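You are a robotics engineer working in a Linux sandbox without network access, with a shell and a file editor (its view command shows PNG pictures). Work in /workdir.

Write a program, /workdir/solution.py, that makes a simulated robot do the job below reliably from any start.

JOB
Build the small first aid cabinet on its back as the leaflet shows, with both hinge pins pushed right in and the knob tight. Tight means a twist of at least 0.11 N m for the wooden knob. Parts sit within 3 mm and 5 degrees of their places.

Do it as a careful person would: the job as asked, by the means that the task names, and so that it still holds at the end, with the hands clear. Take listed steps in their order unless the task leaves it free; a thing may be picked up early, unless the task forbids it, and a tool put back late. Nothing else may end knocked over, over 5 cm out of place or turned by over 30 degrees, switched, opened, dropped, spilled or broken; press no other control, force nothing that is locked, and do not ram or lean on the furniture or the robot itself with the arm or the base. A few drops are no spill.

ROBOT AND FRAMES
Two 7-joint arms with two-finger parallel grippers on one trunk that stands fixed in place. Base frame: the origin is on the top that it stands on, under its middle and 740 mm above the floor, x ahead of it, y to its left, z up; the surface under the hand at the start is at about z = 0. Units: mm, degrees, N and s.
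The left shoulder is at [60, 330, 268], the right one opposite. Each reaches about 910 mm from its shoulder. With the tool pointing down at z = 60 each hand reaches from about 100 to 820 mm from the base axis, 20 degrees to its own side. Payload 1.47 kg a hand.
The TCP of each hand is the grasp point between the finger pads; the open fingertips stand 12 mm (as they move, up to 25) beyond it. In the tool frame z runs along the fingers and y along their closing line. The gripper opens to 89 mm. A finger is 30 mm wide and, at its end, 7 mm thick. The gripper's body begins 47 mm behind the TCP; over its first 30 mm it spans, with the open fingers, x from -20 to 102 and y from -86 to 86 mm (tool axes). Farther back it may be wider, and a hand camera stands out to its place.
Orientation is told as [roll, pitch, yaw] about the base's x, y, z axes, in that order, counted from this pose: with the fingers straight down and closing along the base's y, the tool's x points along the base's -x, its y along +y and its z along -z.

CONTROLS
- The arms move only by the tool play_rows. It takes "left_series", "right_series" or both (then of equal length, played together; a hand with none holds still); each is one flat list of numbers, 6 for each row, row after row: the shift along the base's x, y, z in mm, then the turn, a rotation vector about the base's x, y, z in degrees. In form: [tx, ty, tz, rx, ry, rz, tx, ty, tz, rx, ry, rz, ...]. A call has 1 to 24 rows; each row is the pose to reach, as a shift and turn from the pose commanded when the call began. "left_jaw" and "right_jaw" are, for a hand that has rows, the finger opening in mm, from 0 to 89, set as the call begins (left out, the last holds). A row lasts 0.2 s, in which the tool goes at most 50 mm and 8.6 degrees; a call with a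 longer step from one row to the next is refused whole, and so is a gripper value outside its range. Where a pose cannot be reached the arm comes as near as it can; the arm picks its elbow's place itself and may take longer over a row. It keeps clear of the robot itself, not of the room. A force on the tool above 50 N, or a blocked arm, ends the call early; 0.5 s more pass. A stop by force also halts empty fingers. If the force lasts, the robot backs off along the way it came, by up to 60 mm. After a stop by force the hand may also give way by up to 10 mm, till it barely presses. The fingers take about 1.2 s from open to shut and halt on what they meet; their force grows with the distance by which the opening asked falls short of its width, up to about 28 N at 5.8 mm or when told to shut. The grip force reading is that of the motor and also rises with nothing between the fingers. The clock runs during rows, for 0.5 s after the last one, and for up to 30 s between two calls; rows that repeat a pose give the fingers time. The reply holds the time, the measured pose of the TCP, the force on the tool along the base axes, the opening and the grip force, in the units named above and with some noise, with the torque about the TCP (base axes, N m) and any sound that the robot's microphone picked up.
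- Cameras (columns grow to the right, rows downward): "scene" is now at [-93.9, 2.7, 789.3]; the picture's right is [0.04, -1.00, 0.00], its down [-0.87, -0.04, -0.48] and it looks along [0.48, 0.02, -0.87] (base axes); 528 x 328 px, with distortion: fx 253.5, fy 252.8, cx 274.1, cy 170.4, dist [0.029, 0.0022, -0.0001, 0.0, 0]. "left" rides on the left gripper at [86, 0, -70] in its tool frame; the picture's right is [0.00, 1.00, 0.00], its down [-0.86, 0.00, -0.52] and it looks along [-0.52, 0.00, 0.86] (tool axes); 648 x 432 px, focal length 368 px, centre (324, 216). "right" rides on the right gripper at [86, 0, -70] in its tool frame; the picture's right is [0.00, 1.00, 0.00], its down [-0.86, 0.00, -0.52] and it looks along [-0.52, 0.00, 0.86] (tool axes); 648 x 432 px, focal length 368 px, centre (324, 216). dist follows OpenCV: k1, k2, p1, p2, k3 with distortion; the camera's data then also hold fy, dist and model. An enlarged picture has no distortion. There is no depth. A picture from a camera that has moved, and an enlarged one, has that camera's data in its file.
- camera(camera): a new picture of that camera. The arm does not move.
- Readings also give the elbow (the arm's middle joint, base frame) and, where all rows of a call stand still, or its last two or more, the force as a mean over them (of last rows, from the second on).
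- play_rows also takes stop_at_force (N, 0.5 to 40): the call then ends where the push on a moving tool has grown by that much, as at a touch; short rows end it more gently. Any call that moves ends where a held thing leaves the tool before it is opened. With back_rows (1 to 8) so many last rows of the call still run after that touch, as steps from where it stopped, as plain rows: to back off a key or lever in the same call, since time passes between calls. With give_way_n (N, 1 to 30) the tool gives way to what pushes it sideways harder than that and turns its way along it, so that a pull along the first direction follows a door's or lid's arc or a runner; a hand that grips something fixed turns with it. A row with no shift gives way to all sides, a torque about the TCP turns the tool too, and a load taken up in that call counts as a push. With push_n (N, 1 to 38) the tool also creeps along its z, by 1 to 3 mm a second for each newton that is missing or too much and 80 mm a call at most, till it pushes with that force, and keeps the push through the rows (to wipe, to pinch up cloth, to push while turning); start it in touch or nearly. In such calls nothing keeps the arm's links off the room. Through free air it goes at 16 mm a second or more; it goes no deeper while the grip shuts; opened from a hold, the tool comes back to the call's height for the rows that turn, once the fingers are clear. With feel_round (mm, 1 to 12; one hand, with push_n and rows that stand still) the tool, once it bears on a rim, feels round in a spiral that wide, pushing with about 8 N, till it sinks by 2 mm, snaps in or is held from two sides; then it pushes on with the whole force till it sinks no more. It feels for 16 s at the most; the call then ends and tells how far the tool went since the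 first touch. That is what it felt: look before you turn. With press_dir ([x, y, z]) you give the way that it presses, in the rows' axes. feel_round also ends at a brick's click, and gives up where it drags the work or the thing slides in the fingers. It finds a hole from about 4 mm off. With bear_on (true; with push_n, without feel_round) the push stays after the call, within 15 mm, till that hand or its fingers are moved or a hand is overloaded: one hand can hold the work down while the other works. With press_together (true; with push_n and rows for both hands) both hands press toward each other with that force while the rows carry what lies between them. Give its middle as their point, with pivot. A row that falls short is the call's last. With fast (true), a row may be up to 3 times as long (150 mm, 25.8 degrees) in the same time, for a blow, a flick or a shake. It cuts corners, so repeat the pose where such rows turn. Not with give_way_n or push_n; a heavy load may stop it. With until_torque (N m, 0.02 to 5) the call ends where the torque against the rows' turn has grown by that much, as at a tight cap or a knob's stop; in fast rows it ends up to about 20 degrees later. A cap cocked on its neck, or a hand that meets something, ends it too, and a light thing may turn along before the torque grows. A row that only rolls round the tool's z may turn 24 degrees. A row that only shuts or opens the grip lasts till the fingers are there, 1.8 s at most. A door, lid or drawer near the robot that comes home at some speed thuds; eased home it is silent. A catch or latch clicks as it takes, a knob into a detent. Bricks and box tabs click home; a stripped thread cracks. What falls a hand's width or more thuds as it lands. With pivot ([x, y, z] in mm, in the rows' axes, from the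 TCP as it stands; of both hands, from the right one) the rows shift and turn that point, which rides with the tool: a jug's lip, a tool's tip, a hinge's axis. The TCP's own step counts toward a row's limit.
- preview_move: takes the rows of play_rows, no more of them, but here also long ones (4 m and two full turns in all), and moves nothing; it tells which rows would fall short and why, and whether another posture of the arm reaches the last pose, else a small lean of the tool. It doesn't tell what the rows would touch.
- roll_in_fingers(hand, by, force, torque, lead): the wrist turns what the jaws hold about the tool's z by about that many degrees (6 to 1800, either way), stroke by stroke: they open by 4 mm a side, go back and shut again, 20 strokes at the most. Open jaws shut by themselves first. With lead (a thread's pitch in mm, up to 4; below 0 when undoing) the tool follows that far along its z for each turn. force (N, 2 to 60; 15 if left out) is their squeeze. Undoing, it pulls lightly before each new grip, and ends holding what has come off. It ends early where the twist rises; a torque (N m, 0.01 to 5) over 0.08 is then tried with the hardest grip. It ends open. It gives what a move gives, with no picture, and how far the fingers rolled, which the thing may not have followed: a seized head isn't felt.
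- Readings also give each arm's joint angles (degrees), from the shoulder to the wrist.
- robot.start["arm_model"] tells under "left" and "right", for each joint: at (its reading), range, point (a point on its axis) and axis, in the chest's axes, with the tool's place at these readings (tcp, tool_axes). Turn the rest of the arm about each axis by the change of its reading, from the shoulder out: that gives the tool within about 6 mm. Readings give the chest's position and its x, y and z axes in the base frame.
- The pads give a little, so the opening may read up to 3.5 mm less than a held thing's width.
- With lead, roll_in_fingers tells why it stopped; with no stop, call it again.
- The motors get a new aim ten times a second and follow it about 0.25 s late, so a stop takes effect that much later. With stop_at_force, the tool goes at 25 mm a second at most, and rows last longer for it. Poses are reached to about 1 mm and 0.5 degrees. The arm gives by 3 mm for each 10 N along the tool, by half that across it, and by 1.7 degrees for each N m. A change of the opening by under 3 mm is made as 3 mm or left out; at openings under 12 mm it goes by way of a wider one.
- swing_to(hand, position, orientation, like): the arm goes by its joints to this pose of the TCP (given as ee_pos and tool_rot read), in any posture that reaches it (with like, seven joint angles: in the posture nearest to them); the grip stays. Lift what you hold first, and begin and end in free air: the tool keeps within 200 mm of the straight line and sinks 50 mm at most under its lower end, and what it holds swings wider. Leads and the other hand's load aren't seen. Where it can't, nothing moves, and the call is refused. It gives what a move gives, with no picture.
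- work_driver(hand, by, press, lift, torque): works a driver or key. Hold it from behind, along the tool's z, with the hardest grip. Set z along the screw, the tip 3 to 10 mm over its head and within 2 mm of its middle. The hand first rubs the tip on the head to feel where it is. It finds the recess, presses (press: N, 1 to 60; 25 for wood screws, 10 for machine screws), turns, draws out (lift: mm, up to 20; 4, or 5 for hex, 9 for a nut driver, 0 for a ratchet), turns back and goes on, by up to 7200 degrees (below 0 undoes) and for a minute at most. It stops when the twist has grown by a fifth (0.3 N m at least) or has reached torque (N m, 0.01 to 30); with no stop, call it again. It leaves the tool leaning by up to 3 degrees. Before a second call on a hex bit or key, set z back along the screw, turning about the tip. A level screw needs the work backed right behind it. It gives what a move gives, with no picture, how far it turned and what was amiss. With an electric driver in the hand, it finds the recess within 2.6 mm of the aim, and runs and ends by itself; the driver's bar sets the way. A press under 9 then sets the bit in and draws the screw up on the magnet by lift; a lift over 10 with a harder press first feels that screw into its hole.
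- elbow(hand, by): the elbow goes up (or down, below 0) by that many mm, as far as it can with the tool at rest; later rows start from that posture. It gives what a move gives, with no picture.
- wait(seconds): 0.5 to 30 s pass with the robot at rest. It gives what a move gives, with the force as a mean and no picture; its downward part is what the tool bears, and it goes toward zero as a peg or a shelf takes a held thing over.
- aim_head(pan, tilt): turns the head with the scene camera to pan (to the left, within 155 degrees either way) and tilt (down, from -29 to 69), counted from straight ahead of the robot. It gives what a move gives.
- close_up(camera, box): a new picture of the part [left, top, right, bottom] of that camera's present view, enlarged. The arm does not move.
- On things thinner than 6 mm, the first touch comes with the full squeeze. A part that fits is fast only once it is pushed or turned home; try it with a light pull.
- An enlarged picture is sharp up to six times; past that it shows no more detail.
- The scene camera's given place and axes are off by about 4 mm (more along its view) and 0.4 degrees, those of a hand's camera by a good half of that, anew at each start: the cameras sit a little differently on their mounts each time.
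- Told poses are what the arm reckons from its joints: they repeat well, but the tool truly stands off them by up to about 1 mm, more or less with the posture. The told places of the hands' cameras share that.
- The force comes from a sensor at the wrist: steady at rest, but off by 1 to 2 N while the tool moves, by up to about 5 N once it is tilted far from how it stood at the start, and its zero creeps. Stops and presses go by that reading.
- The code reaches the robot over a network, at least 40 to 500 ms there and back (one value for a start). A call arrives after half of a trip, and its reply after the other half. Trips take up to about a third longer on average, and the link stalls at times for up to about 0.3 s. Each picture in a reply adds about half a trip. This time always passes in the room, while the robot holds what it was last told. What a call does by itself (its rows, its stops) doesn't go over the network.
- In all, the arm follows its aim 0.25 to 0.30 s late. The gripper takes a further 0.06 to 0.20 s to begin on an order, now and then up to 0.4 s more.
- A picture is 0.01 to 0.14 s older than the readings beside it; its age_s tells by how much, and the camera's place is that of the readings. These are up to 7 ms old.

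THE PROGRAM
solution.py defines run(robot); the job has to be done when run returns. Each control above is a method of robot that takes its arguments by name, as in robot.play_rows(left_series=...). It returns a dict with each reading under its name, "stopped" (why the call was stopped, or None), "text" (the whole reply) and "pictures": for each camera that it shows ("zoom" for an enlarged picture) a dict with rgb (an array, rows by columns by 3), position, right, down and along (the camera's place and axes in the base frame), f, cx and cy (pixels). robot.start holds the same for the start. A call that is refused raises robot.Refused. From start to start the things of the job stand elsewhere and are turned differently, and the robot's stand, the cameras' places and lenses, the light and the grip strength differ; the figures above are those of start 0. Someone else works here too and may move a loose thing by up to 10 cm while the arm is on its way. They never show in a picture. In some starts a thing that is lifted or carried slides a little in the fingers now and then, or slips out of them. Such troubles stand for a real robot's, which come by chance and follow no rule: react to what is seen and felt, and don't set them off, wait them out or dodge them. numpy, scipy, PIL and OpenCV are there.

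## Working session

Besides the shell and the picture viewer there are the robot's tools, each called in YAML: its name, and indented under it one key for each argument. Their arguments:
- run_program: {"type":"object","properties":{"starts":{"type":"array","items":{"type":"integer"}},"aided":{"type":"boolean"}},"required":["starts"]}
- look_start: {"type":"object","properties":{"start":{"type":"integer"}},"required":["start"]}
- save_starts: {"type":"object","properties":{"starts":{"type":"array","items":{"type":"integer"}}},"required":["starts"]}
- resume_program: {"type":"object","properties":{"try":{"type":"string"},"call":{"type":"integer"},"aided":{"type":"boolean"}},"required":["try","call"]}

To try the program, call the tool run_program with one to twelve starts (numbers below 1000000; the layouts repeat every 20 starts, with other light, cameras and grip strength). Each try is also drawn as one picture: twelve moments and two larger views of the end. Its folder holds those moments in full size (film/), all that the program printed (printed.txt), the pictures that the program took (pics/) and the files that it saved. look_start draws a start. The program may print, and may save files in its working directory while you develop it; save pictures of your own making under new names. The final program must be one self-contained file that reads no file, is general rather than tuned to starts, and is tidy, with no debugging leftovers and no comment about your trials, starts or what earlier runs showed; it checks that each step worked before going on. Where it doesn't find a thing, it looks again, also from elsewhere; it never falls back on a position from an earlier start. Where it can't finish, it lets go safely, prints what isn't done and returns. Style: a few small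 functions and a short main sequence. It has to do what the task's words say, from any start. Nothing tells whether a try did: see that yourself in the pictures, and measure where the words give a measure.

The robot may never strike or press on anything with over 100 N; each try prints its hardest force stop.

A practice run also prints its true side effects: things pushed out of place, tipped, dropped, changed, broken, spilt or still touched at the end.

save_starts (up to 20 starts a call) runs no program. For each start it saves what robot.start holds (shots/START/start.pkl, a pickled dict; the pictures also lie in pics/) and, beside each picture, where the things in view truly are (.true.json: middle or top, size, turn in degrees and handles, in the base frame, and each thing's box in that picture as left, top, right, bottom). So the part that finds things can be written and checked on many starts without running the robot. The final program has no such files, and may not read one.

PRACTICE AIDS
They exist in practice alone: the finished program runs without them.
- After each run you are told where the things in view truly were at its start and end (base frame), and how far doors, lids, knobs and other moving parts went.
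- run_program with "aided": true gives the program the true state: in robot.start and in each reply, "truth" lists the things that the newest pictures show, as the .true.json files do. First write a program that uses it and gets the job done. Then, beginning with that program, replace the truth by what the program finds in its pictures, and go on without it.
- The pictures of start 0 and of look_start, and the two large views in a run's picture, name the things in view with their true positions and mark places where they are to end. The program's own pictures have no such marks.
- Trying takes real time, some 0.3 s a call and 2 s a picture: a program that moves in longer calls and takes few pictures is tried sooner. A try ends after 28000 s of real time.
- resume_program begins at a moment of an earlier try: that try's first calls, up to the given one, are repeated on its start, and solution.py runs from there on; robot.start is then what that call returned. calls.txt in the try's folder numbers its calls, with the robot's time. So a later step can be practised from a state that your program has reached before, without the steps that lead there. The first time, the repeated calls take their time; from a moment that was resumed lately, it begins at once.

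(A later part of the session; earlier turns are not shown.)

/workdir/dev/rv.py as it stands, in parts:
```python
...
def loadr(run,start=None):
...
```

View /workdir/start0/pics/000_scene.png

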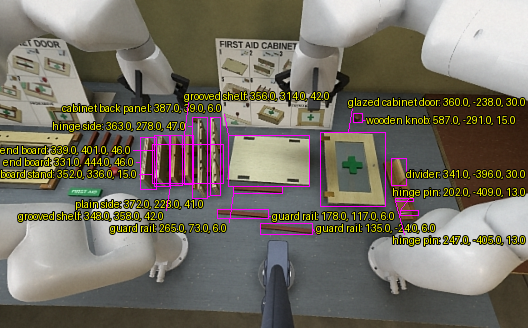

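```bash
cd /workdir/dev; for s in 0 4 9 17 1 11 19 6; do echo "== $s"; cat ../runs/030_start$s/printed.txt | cut -c1-150 | head -24; done; W=200 ./lg 28 17 1500 1900 | grep -v "INHAND\|cand" | tail -90
```

```text
== 0
879 TROUBLE the rail does not go in
976 TROUBLE the rail had to be drawn clear of the cabinet
1002 TROUBLE the rail had to be drawn clear of the cabinet
1131 TROUBLE the door does not lie flat
1303 TROUBLE the fingers met something beside the hinge pin
1506 TROUBLE the cabinet does not show from close by
1577 TROUBLE the knob slipped out of the fingers
1636 TROUBLE no knob is to be seen
1689 TROUBLE no knob is to be seen
1742 TROUBLE no knob is to be seen
1793 TROUBLE no knob is to be seen
1846 TROUBLE no knob is to be seen
1895 TROUBLE no knob is to be seen
1895 TROUBLE no knob is to be seen
Stopped: no knob is to be seen. Not done: knob.
end 1901.8 208 pics
== 4
706 TROUBLE the fingers met something beside the rail
1182 TROUBLE no hand can bring the hinge pin
1631 TROUBLE the cabinet does not show from close by
1684 TROUBLE the knob slipped out of the fingers
1743 TROUBLE no knob is to be seen
1801 TROUBLE no knob is to be seen
1858 TROUBLE no knob is to be seen
1914 TROUBLE no knob is to be seen
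2036 TROUBLE the cabinet does not show from close by
2108 TROUBLE no knob is to be seen
2108 TROUBLE no knob is to be seen
Stopped: no knob is to be seen. Not done: knob.
end 2115.6 256 pics
== 9
682 TROUBLE the rail had to be drawn clear of the cabinet
1068 TROUBLE the pin does not go in
1214 TROUBLE the fingers met something beside the hinge pin
1554 TROUBLE the cabinet is not to be seen
1592 TROUBLE the fingers missed the hinge pin
1622 TROUBLE the fingers missed the hinge pin
1648 TROUBLE the fingers missed the hinge pin
1671 TROUBLE the fingers missed the hinge pin
1695 TROUBLE the fingers missed the hinge pin
1726 TROUBLE the fingers missed the hinge pin
1726 TROUBLE the fingers missed the hinge pin
Stopped: the fingers missed the hinge pin. Not done: hinge pin, knob.
end 1733.2 244 pics
== 17
1170 TROUBLE the right hand does not get through
1174 TROUBLE no knob is to be seen
1178 TROUBLE no knob is to be seen
1182 TROUBLE no knob is to be seen
1186 TROUBLE no knob is to be seen
1190 TROUBLE no knob is to be seen
1194 TROUBLE no knob is to be seen
1198 TROUBLE no knob is to be seen
1198 TROUBLE no knob is to be seen
Stopped: no knob is to be seen. Not done: knob.
1202 TROUBLE the right hand does not get through
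end 1208.3 134 pics
== 1
716 TROUBLE the rail had to be drawn clear of the cabinet
1210 TROUBLE the cabinet does not show from close by
1343 TROUBLE the cabinet does not show from close by
1470 TROUBLE the cabinet does not show from close by
1606 TROUBLE the cabinet does not show from close by
1736 TROUBLE the cabinet does not show from close by
1866 TROUBLE the cabinet does not show from close by
1902 TROUBLE the fingers missed the knob
1952 TROUBLE no knob is to be seen
1952 TROUBLE no knob is to be seen
Stopped: no knob is to be seen. Not done: knob.
end 1958.2 216 pics
== 11
780 TROUBLE the rail had to be drawn clear of the cabinet
808 TROUBLE the rail had to be drawn clear of the cabinet
991 TROUBLE the hinge pin does not get through
996 TROUBLE the right hand does not get through
1001 TROUBLE the right hand does not get through
1006 TROUBLE the right hand does not get through
1010 TROUBLE the right hand does not get through
1016 TROUBLE the right hand does not get through
1021 TROUBLE the right hand does not get through
1026 TROUBLE the right hand does not get through
1026 TROUBLE the right hand does not get through
Stopped: the right hand does not get through. Not done: hinge pin, hinge pin, knob.
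1031 TROUBLE the right hand does not get through
1036 TROUBLE the right hand does not get through
1040 TROUBLE the right hand does not get through
1045 TROUBLE the right hand does not get through
1050 TROUBLE the right hand does not get through
1055 TROUBLE the right hand does not get through
1060 TROUBLE the right hand does not get through
1065 TROUBLE the right hand does not get through
1065 TROUBLE the right hand does not get through
The hands are not put aside: the right hand does not get through.
end 1065.3 111 pics
== 19
718 TROUBLE the divider slipped out of the fingers
752 TROUBLE the divider is not where it was seen
778 TROUBLE the divider is not where it was seen
796 TROUBLE the divider is not where it was seen
871 TROUBLE the divider is not where it was seen
940 TROUBLE the divider is not where it was seen
1005 TROUBLE the divider is not where it was seen
1060 TROUBLE the divider is not where it was seen
1060 TROUBLE the divider is not where it was seen
Stopped: the divider is not where it was seen. Not done: divider, rail, rail, rail, door, hinge pin, hinge pin, knob.
end 1069.0 129 pics
== 6
1343 TROUBLE the hinge pin slipped out of the fingers
1414 TROUBLE no hinge pin is to be seen
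1482 TROUBLE no hinge pin is to be seen
1552 TROUBLE no hinge pin is to be seen
1623 TROUBLE no hinge pin is to be seen
1694 TROUBLE no hinge pin is to be seen
1764 TROUBLE no hinge pin is to be seen
1832 TROUBLE no hinge pin is to be seen
1832 TROUBLE no hinge pin is to be seen
Stopped: no hinge pin is to be seen. Not done: hinge pin, knob.
end 1840.7 218 pics
 1567.9 r n=3 touch=4 goal [296.94 104.54 104.6 -0.1 0. 85.4] err [1.56 0.06 0.6 0. -0.3 -0.] F [0.1 5.3 -0.3] M [-0.03 0.14 0.] w 12.0 q7 159.1 
 1567.9 PIC 176 right [297. 106.1 105.2 -0.1 -0.3 85.4]
 1567.9 FIT refit joined pic 176 moved [1.09 0.27 -0.28 0.02 -0.04 0.3] like 0.53 -> [385.62 -55.62 11.37 0.02 -0.04 -92.04]
 1567.9 offset hinge pin [0.26 -1.91 0.89 -0.11 -0.39 -2.56] fit_pin
 1570.7 r n=10 touch=15 goal [300.29 148.71 105.2 -0.1 -0.3 85.4] err [-1.93 0.14 -0.99 -0. 0.4 0.] F [0.9 0.2 0.7] M [-0.04 0.18 0.] w 12.0 q7 162.0 
 1572.3 r n=5 touch=5 goal [295.8 148.07 105.59 0. 0.1 87.96] err [0.05 -0.6 -0.29 -0.2 -0.1 0.04] F [0.9 0.9 0.2] M [-0.14 0.18 0.] w 12.0 q7 159.9 
 1574.5 r n=8 touch=4 goal [295.87 133.11 105.3 -0.2 0. 88.] err [-0.71 0.04 0.2 0.1 -0.2 -0.] F [0.7 1.2 -1.2] M [0.01 0.18 -0.02] w 12.0 q7 158.8 
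 1574.5 PIC 177 right [295.8 132.4 105.5 -0.1 -0.2 88.]
 1574.5 FIT refit joined pic 177 moved [-0.04 0.57 -0.11 0. -0.02 0.2] like 0.57 -> [386.19 -55.6 11.54 0. -0.02 -91.84]
 1574.5 offset hinge pin [26.75 -0.62 1.22 -0.1 -0.3 -0.16] fit_pin
 1576.9 r n=8 touch=4 goal [295.27 117.41 105.5 -0.1 -0.2 88.] err [0.08 0.17 -0.1 0. 0.1 0.] F [0.8 0.3 -0.9] M [-0.03 0.15 0.] w 12.0 q7 157.8 
 1576.9 PIC 178 right [295.1 117.5 105.4 -0.1 -0.1 88.]
 1576.9 FIT refit joined pic 178 moved [0.04 0.31 -0.05 -0.02 -0.01 0.18] like 0.46 -> [386.49 -55.65 11.59 -0.02 -0.01 -91.66]
 1576.9 offset hinge pin [12.14 -0.57 1.15 -0.1 -0.2 -0.34] fit_pin
 1579.2 r n=8 touch=4 goal [294.57 102.51 105.4 -0.1 -0.1 88.] err [3.31 -0.42 -0.11 -0. 0.1 0.] F [0.5 0.3 -0.3] M [-0.07 0.16 -0.01] w 12.0 q7 156.9 STOP8 by as much as was asked; the commanded pose
 1579.2 PIC 179 right [295.1 105.8 105.3 -0.1 0. 88.]
 1579.2 FIT refit joined pic 179 moved [0.45 -1.25 -0.18 -0.01 -0.02 -0.19] like 0.48 -> [385.23 -56.07 11.47 -0.01 -0.02 -91.85]
 1579.2 offset hinge pin [0.54 -1.68 1.08 -0.1 -0.1 -0.15] fit_pin
 1579.2 >> check right hinge pin
 1580.5 r n=1 {'right_jaw': 20.0} goal [295.1 105.8 105.3 -0.1 0. 88.] err [0.1 0. 0. 0. -0. 0.] F [0.7 0.5 0.6] M [-0.08 0.15 -0.01] w 20.4 q7 156.9 
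 1582.3 r n=6 goal [295.1 105.9 165.3 -0.1 0. 88.] err [-0.41 0.28 0.6 0. -0. 0.] F [0.9 0.9 0.5] M [-0.14 0.18 -0.01] w 20.4 q7 155.5 
 1583.7 r n=1 {'right_jaw': 60.0} goal [294.8 105.5 165.9 -0.1 0. 88.] err [0. 0. 0. 0. -0. 0.] F [0.9 0.9 0.4] M [-0.14 0.18 -0.01] w 59.7 q7 155.5 
 1585.1 r n=4 goal [354.76 103.41 186. -0.1 0. 88.] err [0.62 -0.72 -0.01 0. -0.1 -0.] F [0.4 0.6 0.3] M [-0.11 0.11 0.] w 59.7 q7 149.8 
 1585.1 PIC 180 right [355.5 104. 186. -0.1 -0.1 88.]
 1585.1 FIT refit joined pic 180 moved [-0.08 -0.78 -0.31 -0.01 -0.04 -0.6] like 0.80 -> [384.46 -55.96 11.34 -0.01 -0.04 -92.45]
 1585.1 FIT check PIN pic 180 moved [0.67 -0.86 0.12 0. -0. 0.02] like 0.58 -> [294.42 88.69 83.76 -0. -0. 87.57]
 1585.1 LIKE PIN 180 0.80
 1586.3 r n=1 goal [355.5 104. 190. -0.1 -0.1 88.] err [-0.21 0.39 -0.3 0. 0. -0.] F [1. 0.3 0.2] M [-0.06 0.19 0.] w 59.7 q7 149.7 
 1587.5 r n=3 goal [355.5 104. 190. -0.1 -0.1 88.] err [-0.21 0.39 -0.5 -0. 0.1 0.] F [0.9 0.3 0.1] M [-0.05 0.19 0.] w 59.7 q7 149.7 
 1588.7 l n=3 goal [330.4 439.9 299.2 0.2 -0.4 90.1] err [-0. 0. 0. 0. -0. 0.] F [-0.8 0.2 -0.3] M [-0.02 -0.12 0.01] w 60.0 q7 -114.6 
 1588.7 >> find right knob
 1590.1 r n=1 {'right_jaw': 89.0} goal [355.1 103.8 189.5 -0.1 0. 88.] err [0. 0. 0. 0. -0. 0.] F [1. 0.4 0.3] M [-0.06 0.2 0.] w 88.5 q7 149.7 
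 1590.1 no reach right [479.41 -419.7 239.54 0. 21. -90.]
 1593.6 r n=14 goal [480.3 -419.41 239.54 0. 21. -180.] err [0.04 -0.31 0.72 -0.04 -0.1 0.09] F [0.2 0.5 0.8] M [-0.07 0.14 -0.03] w 88.5 q7 3.8 
 1594.8 r n=3 goal [480.3 -419.41 239.54 0. 21. -180.] err [-0.4 0.19 -0.63 0.14 -0. -0.09] F [0.3 -0.1 1.] M [0. 0.14 0.01] w 88.5 q7 4.0 
 1594.8 PIC 181 right [480.9 -419.6 239.1 0.1 21. 179.9]
 1594.8 >> take right knob
 1598.7 r n=14 goal [513.81 -520.88 190. 0. 0. 90.] err [0.08 0.71 -0.3 -0. -0.1 -0.2] F [0.8 0.6 0.3] M [-0.1 0.17 -0.01] w 88.5 q7 62.6 
 1600.3 r n=5 goal [513.81 -520.88 104.03 0. 0. 90.] err [-0.12 -0.39 0.17 -0.1 0. -0.1] F [0.4 0.8 0.6] M [-0.13 0.1 0.] w 88.5 q7 55.9 
 1601.8 r n=1 {'right_jaw': 40.0} goal [514.2 -521. 104.2 -0.1 0. 89.9] err [0. 0. -0.1 0. -0. 0.4] F [0.5 0.6 0.5] M [-0.09 0.12 -0.01] w 39.6 q7 55.5 
 1601.8 PIC 182 right [514.2 -521. 104.1 -0.1 0. 90.3]
 1601.8 FIT straddle KNOB pic 182 moved [-0.01 -0.32 0.13 0. 0. -0.] like 0.98 -> [514.13 -500.89 30.16 0. 0. 90.]
 1603.2 r n=3 goal [514.13 -500.89 94.16 0. 0. 90.] err [-0.01 -0.17 0.34 -0.1 0. -0.3] F [0.6 0.3 0.8] M [-0.06 0.13 0.] w 39.6 q7 58.2 
 1606.1 r n=12 touch=6 goal [514.3 -500.9 39.5 -0.1 0. 89.7] err [0.1 0. 0.2 0. -0. 0.] F [0.6 0.3 0.6] M [-0.06 0.13 0.] w 39.6 q7 53.3 
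 1607.5 r n=1 {'right_jaw': 0.0} goal [514.3 -500.8 39.7 -0.1 0. 89.7] err [-0. -0. 0.1 0. -0. 0.] F [0.7 0.5 0.9] M [-0.08 0.14 0.] w 29.7 q7 53.3 
 1613.0 r n=21 touch=15 goal [514.32 -500.8 157.29 0. 0. 89.7] err [-0.4 -0.19 -0.09 -0.1 -0. -0.] F [0.8 0.5 0.] M [-0.09 0.17 -0.01] w 29.7 q7 63.5 
 1619.1 r n=23 touch=4 goal [497.01 -371.45 157.23 -0.07 0. 89.7] err [0.65 0.42 0.07 -0.03 -0.1 -0.] F [0.6 0.6 0.2] M [-0.09 0.15 -0.01] w 29.7 q7 85.3 
 1625.2 r n=23 touch=4 goal [479.29 -241.32 157.3 -0.06 -0.06 89.7] err [-0.18 0.09 -0.4 0.06 0.06 0.] F [1.1 0. 0.6] M [-0.01 0.21 -0.01] w 29.7 q7 103.3 
 1631.2 r n=23 touch=4 goal [461.95 -111.9 157.18 0. 0. 89.7] err [-0.1 -0.45 0.52 -0.1 -0. 0.1] F [0.9 0.2 0.1] M [-0.04 0.19 -0.01] w 29.7 q7 118.1 
 1634.1 r n=10 touch=4 goal [454.89 -58.88 157.29 0. 0. 89.7] err [0.08 0.29 -0.19 -0.1 -0. 0.1] F [0.8 0.3 0.3] M [-0.04 0.16 0.] w 29.7 q7 123.6 
 1639.3 r n=23 touch=4 goal [454.78 -58.88 157.19 -0.05 0. -140.19] err [0.17 -0.24 -0.39 0.15 0.1 -0.21] F [1.1 0.6 0.7] M [-0.1 0.2 0.] w 29.7 q7 -5.2 
 1644.5 r n=23 touch=4 goal [454.92 -58.94 157.23 0.01 0.01 -10.2] err [0.54 0.24 0.27 0.29 0.09 0.1] F [0.4 0.3 0.] M [-0.04 0.1 0.] w 29.7 q7 -135.0 
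 1645.9 r n=4 touch=4 goal [454.98 -58.96 157.29 0. 0. 7.55] err [0.04 0.16 0.01 -0.2 -0.1 0.05] F [0.8 0.3 0.5] M [-0.06 0.16 0.] w 29.7 q7 -151.9 
 1645.9 >> insert right
 1646.7 r n=1 {'right_jaw': 0.0} goal [455. -58.8 157.3 -0.2 -0.1 7.6] err [-0. 0. -0.1 0. -0.1 -0.] F [0.9 0.4 0.5] M [-0.06 0.18 0.] w 29.7 q7 -151.9 
 1646.7 PIC 183 right [455. -58.8 157.2 -0.2 -0.2 7.6]
 1646.7 FIT refit joined pic 183 moved [-0.93 -0.15 -0.27 -0.03 -0.07 -0.34] like 0.59 -> [384.35 -55.02 11.37 -0.03 -0.07 -92.79]
 1646.7 offset knob [0.13 -4.41 15.91 -0.2 -0.2 0.39] touch_down
 1648.1 r n=3 goal [454.35 -54.47 157.2 0. 0. 7.21] err [-0.08 -0.22 -0.4 -0.2 -0.2 0.39] F [0.9 0.4 0.5] M [-0.07 0.18 -0.01] w 29.7 q7 -151.4 
 1648.1 offset knob [-0.05 -0.26 15.51 -0.2 -0.2 0.39] touch_down
 1649.1 r n=2 touch=3 goal [454.3 -54.7 153.29 -0.2 -0.2 7.6] err [-0.36 0.35 0.31 0.2 0.4 -0.5] F [0.9 0.4 0.5] M [-0.06 0.18 0.] w 29.7 q7 -151.2 
 1651.7 r n=13 touch=2 goal [453.9 -54.4 135.6 0. 0.2 7.1] err [0.33 -0.45 6.1 -0. -0. 0.] F [1.1 0.6 1.2] M [-0.06 0.18 0.01] w 29.7 q7 -151.1 STOP10 by as much as was asked; the commanded pose now l
 1651.7 offset knob [-0.13 -0.32 0.41 0. 0.2 -0.11] touch_down
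 1654.2 r n=10 touch=2 goal [454.85 -58.44 136.7 0. 0. 7.21] err [0.24 -0.09 2.8 -0.2 -0.2 0.49] F [1. 0.7 0.4] M [-0.1 0.2 0.] w 29.7 q7 -151.7 STOP9 by as much as was asked; the commanded pose now l
 1654.2 offset knob [0.27 -0.13 -2.2 -0.2 -0.2 0.49] probe
 1656.7 r n=9 touch=2 goal [454.66 -58.46 136.7 0. 0. 7.21] err [0.11 -0.25 0.5 0.4 0.2 -0.11] F [0.7 0.3 0.6] M [-0.06 0.16 0.] w 29.7 q7 -152.0 
 1656.7 offset knob [-0.12 -0.18 -4.5 0.4 0.2 -0.11] probe
 1656.7 PROBE right knob True 2 [-0.12 -0.18 -0.11]
 1656.7 offset knob [-0.12 -0.18 1.5 0.4 0.2 -0.11] insert
 1657.9 r n=3 touch=8 goal [454.8 -58.7 131.7 0.4 0.2 7.1] err [0.27 -0.11 4. -0.1 -0.1 0.] F [-0.8 -2. 7.8] M [-0.17 0.27 0.01] w 29.7 q7 -151.8 
 1657.9 offset knob [0.18 -0.34 -0. 0.3 0.1 -0.11] insert
 1723.0 ROLL {'stopped': None, 't': 1723.0, 'right_ee_pos': [453.5, -58.8, 132.7], 'right_tool_rot': [-0.9, 0.1, 56.7], 'right_contact_force': [0.7, 0.5, 0.7], 'right_mean force': [0.74, 0.51, 0.4], '
 1723.0 offset None [-1.25 -0.37 3. -0.89 -0.3 49.49] fit_knob
 1727.9 r n=22 goal [454.16 -58.62 132.7 -0.46 0.05 -151.49] err [-0.33 -0.53 0.29 0.26 0.25 0.2] F [1. 0.5 0.6] M [-0.08 0.17 0.] w 44.4 q7 7.6 
 1732.9 r n=22 goal [454.82 -58.45 132.7 -0.02 0. 0.31] err [-0.12 0.15 0.5 0.02 -0.1 0.09] F [0.8 0.4 0.7] M [-0.07 0.16 0.] w 44.4 q7 -141.6 
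 1734.1 r n=3 goal [454.85 -58.44 132.7 0. 0. 7.21] err [-0.07 -0.15 -0.5 -0. -0.1 -0.11] F [0.9 0.4 0.4] M [-0.06 0.18 0.] w 44.4 q7 -148.3 
 1796.0 ROLL {'stopped': 'the twist at the wrist rose to the torque asked for', 't': 1796.0, 'right_ee_pos': [454.8, -59.4, 128.9], 'right_tool_rot': [0.7, 0.6, -167.4], 'right_contact_force': [0.7, 0
 1796.0 >> check right knob
 1796.9 r n=1 {'right_jaw': 38.0} goal [454.8 -59.4 128.9 0.7 0.6 -167.4] err [0. -0. -0.1 -0. -0. 0.] F [0.6 0.1 0.4] M [0. 0.13 0.] w 38.4 q7 25.2 
 1798.5 r n=5 goal [454.8 -59.4 188.8 0.7 0.6 -167.4] err [-0.28 -0.34 0.2 -0.1 -0. 0.] F [0.8 0.5 0.3] M [-0.08 0.15 -0.01] w 38.4 q7 23.6 
 1799.7 r n=1 {'right_jaw': 60.0} goal [455. -59. 189. 0.6 0.6 -167.4] err [-0. -0. 0. 0. 0. 0.] F [0.8 0.5 0.3] M [-0.09 0.16 -0.01] w 60.3 q7 23.6 
 1801.1 r n=4 goal [441.92 -0.45 208.37 0.6 0.6 -167.4] err [0.13 0.03 0.03 0.1 0.1 -0.] F [0.5 0.4 0.4] M [-0.07 0.11 -0.01] w 60.3 q7 31.0 
 1801.1 PIC 184 right [441.8 -0.5 208.4 0.7 0.7 -167.4]
 1801.1 FIT refit joined pic 184 moved [0.66 -0.28 -0.37 0.01 -0.03 -0.13] like 0.46 -> [384.04 -55.66 11.28 0.01 -0.03 -92.92]
 1801.1 FIT check KNOB pic 184 moved [0.22 -0.4 -0.17 -0. -0.01 0.] like 0.88 -> [454.72 -59.63 119.48 -0. -0.01 7.08]
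 1801.1 LIKE KNOB 184 0.92
 1802.5 r n=3 goal [441.8 -0.5 208.4 0.7 0.7 -167.4] err [0.04 0.2 -0. -0.1 -0. -0.] F [0.6 0.5 0.3] M [-0.09 0.13 0.] w 60.3 q7 31.0 
 1803.7 l n=3 goal [330.4 439.9 299.2 0.2 -0.4 90.1] err [0.1 0.1 -0. 0. -0. 0.] F [-1.1 0. -0.3] M [-0.01 -0.16 0.02] w 60.0 q7 -114.5 
 1806.8 r n=12 goal [330. -440. 300. 0. 0. -90.] err [0.6 -0.7 0.4 0.4 -0.1 -0.1] F [0.5 0.7 0.1] M [-0.12 0.13 0.] w 60.3 q7 -93.4 
 1808.0 r n=3 goal [330. -440. 300. 0. 0. -90.] err [-1.1 0.7 -0.6 -0.1 0. -0.] F [0.8 0.5 0.5] M [-0.08 0.17 -0.01] w 60.3 q7 -93.4 
```

```bash
cd /workdir/dev; ls ../runs/028_start17/film; cat ../runs/030_start0/calls.txt | head -5; python3 - <<'E'
from rv import *
P,D=loadr(30,17)
p=P[len(P)-1]
for t in p.truth: print({k:v for k,v in t.items() if k!='box'})
p=P[3]
for t in p.truth: print({k:v for k,v in t.items() if k!='box'})
E
```

```text
00_0s.png
01_49s.png
02_96s.png
03_156s.png
04_246s.png
05_383s.png
06_625s.png
07_771s.png
08_959s.png
09_1182s.png
10_1458s.png
11_1808s.png
1 1.2 s play_rows
2 2.5 s play_rows
3 5.7 s play_rows
4 7.0 s play_rows
5 7.0 s preview_move
{'name': 'cabinet back panel', 'centre': [384.0, -57.0, 6.0], 'size': [280.0, 190.0, 12.0], 'yaw': -92.0, 'tilt': 0, 'foot_top_z': [0.0, 12.0]}
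{'name': 'hinge side', 'centre': [294.0, -54.0, 46.0], 'size': [280.0, 26.0, 89.0], 'yaw': -92.0, 'tilt': 0, 'foot_top_z': [1.0, 90.0]}
{'name': 'plain side', 'centre': [467.0, -60.0, 40.0], 'size': [280.0, 12.0, 77.0], 'yaw': 88.0, 'tilt': 0, 'foot_top_z': [1.0, 78.0]}
{'name': 'end board', 'centre': [389.0, 69.0, 45.0], 'size': [12.0, 163.0, 66.0], 'yaw': -92.0, 'tilt': 0, 'foot_top_z': [12.0, 78.0]}
{'name': 'grooved shelf', 'centre': [383.0, -99.0, 41.0], 'size': [12.0, 163.0, 58.0], 'yaw': 88.0, 'tilt': 0, 'foot_top_z': [12.0, 70.0]}
{'name': 'end board', 'centre': [380.0, -183.0, 45.0], 'size': [12.0, 163.0, 66.0], 'yaw': -92.0, 'tilt': 0, 'foot_top_z': [12.0, 78.0]}
{'name': 'grooved shelf', 'centre': [386.0, -15.0, 41.0], 'size': [12.0, 163.0, 58.0], 'yaw': -92.0, 'tilt': 0, 'foot_top_z': [12.0, 70.0]}
{'name': 'divider', 'centre': [384.0, -57.0, 37.0], 'size': [79.0, 9.0, 50.0], 'yaw': 88.0, 'tilt': 0, 'foot_top_z': [12.0, 62.0]}
{'name': 'guard rail', 'centre': [388.0, 43.0, 72.0], 'size': [12.0, 163.0, 12.0], 'yaw': -92.0, 'tilt': 0, 'foot_top_z': [66.0, 78.0]}
{'name': 'guard rail', 'centre': [385.0, -41.0, 72.0], 'size': [12.0, 163.0, 12.0], 'yaw': 88.0, 'tilt': 0, 'foot_top_z': [66.0, 78.0]}
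{'name': 'guard rail', 'centre': [382.0, -125.0, 72.0], 'size': [12.0, 163.0, 12.0], 'yaw': -92.0, 'tilt': 0, 'foot_top_z': [66.0, 78.0]}
{'name': 'glazed cabinet door', 'centre': [377.0, -56.0, 90.0], 'size': [280.0, 192.0, 24.0], 'yaw': -92.0, 'tilt': 0, 'foot_top_z': [78.0, 102.0]}
{'name': 'hinge pin', 'centre': [292.0, 75.0, 84.0], 'size': [54.0, 12.0, 12.0], 'yaw': 87.0, 'tilt': 3, 'foot_top_z': [77.0, 91.0]}
{'name': 'wooden knob', 'centre': [454.0, -59.0, 132.0], 'size': [30.0, 30.0, 30.0], 'yaw': -157.0, 'tilt': 0, 'foot_top_z': [117.0, 147.0]}
{'name': 'leaflet', 'centre': [624.0, -84.0, 133.0], 'size': [420.0, 193.0, 265.0], 'yaw': -89.0, 'tilt': 0, 'foot_top_z': [0.0, 265.0]}
{'name': 'red knob', 'centre': [305.0, 465.0, 16.0], 'size': [32.0, 32.0, 31.0], 'yaw': -90.0, 'tilt': 0, 'foot_top_z': [0.0, 31.0]}
{'name': 'cabinet back panel', 'centre': [385.0, -55.0, 6.0], 'size': [280.0, 190.0, 12.0], 'yaw': -93.0, 'tilt': 0, 'foot_top_z': [0.0, 12.0]}
{'name': 'hinge side', 'centre': [273.0, 192.0, 47.0], 'size': [280.0, 26.0, 89.0], 'yaw': 170.0, 'tilt': 0, 'foot_top_z': [2.0, 91.0]}
{'name': 'plain side', 'centre': [264.0, 142.0, 41.0], 'size': [280.0, 12.0, 77.0], 'yaw': 170.0, 'tilt': 0, 'foot_top_z': [2.0, 79.0]}
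{'name': 'end board', 'centre': [302.0, 358.0, 46.0], 'size': [12.0, 163.0, 66.0], 'yaw': -100.0, 'tilt': 0, 'foot_top_z': [13.0, 79.0]}
{'name': 'grooved shelf', 'centre': [287.0, 272.0, 42.0], 'size': [12.0, 163.0, 58.0], 'yaw': -100.0, 'tilt': 0, 'foot_top_z': [13.0, 71.0]}
{'name': 'end board', 'centre': [295.0, 315.0, 46.0], 'size': [12.0, 163.0, 66.0], 'yaw': -100.0, 'tilt': 0, 'foot_top_z': [13.0, 79.0]}
{'name': 'grooved shelf', 'centre': [280.0, 228.0, 42.0], 'size': [12.0, 163.0, 58.0], 'yaw': -100.0, 'tilt': 0, 'foot_top_z': [13.0, 71.0]}
{'name': 'divider', 'centre': [261.0, -555.0, 30.0], 'size': [79.0, 9.0, 50.0], 'yaw': -35.0, 'tilt': 0, 'foot_top_z': [5.0, 55.0]}
{'name': 'guard rail', 'centre': [141.0, -16.0, 6.0], 'size': [12.0, 163.0, 12.0], 'yaw': -15.0, 'tilt': 0, 'foot_top_z': [0.0, 12.0]}
{'name': 'guard rail', 'centre': [174.0, -205.0, 6.0], 'size': [12.0, 163.0, 12.0], 'yaw': -9.0, 'tilt': 0, 'foot_top_z': [0.0, 12.0]}
{'name': 'guard rail', 'centre': [218.0, -15.0, 6.0], 'size': [12.0, 163.0, 12.0], 'yaw': 7.0, 'tilt': 0, 'foot_top_z': [0.0, 12.0]}
{'name': 'glazed cabinet door', 'centre': [366.0, -323.0, 30.0], 'size': [280.0, 192.0, 24.0], 'yaw': -179.0, 'tilt': 0, 'foot_top_z': [18.0, 42.0]}
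{'name': 'wooden knob', 'centre': [514.0, -501.0, 15.0], 'size': [30.0, 30.0, 30.0], 'yaw': -74.0, 'tilt': 0, 'foot_top_z': [0.0, 30.0]}
{'name': 'leaflet', 'centre': [624.0, -84.0, 133.0], 'size': [420.0, 193.0, 265.0], 'yaw': -89.0, 'tilt': 0, 'foot_top_z': [0.0, 265.0]}
{'name': 'red knob', 'centre': [305.0, 465.0, 16.0], 'size': [32.0, 32.0, 31.0], 'yaw': -90.0, 'tilt': 0, 'foot_top_z': [0.0, 31.0]}
{'name': 'short glazing bead', 'centre': [415.0, 460.0, 9.0], 'size': [11.0, 92.0, 17.0], 'yaw': -90.0, 'tilt': 0, 'foot_top_z': [0.0, 17.0]}
```

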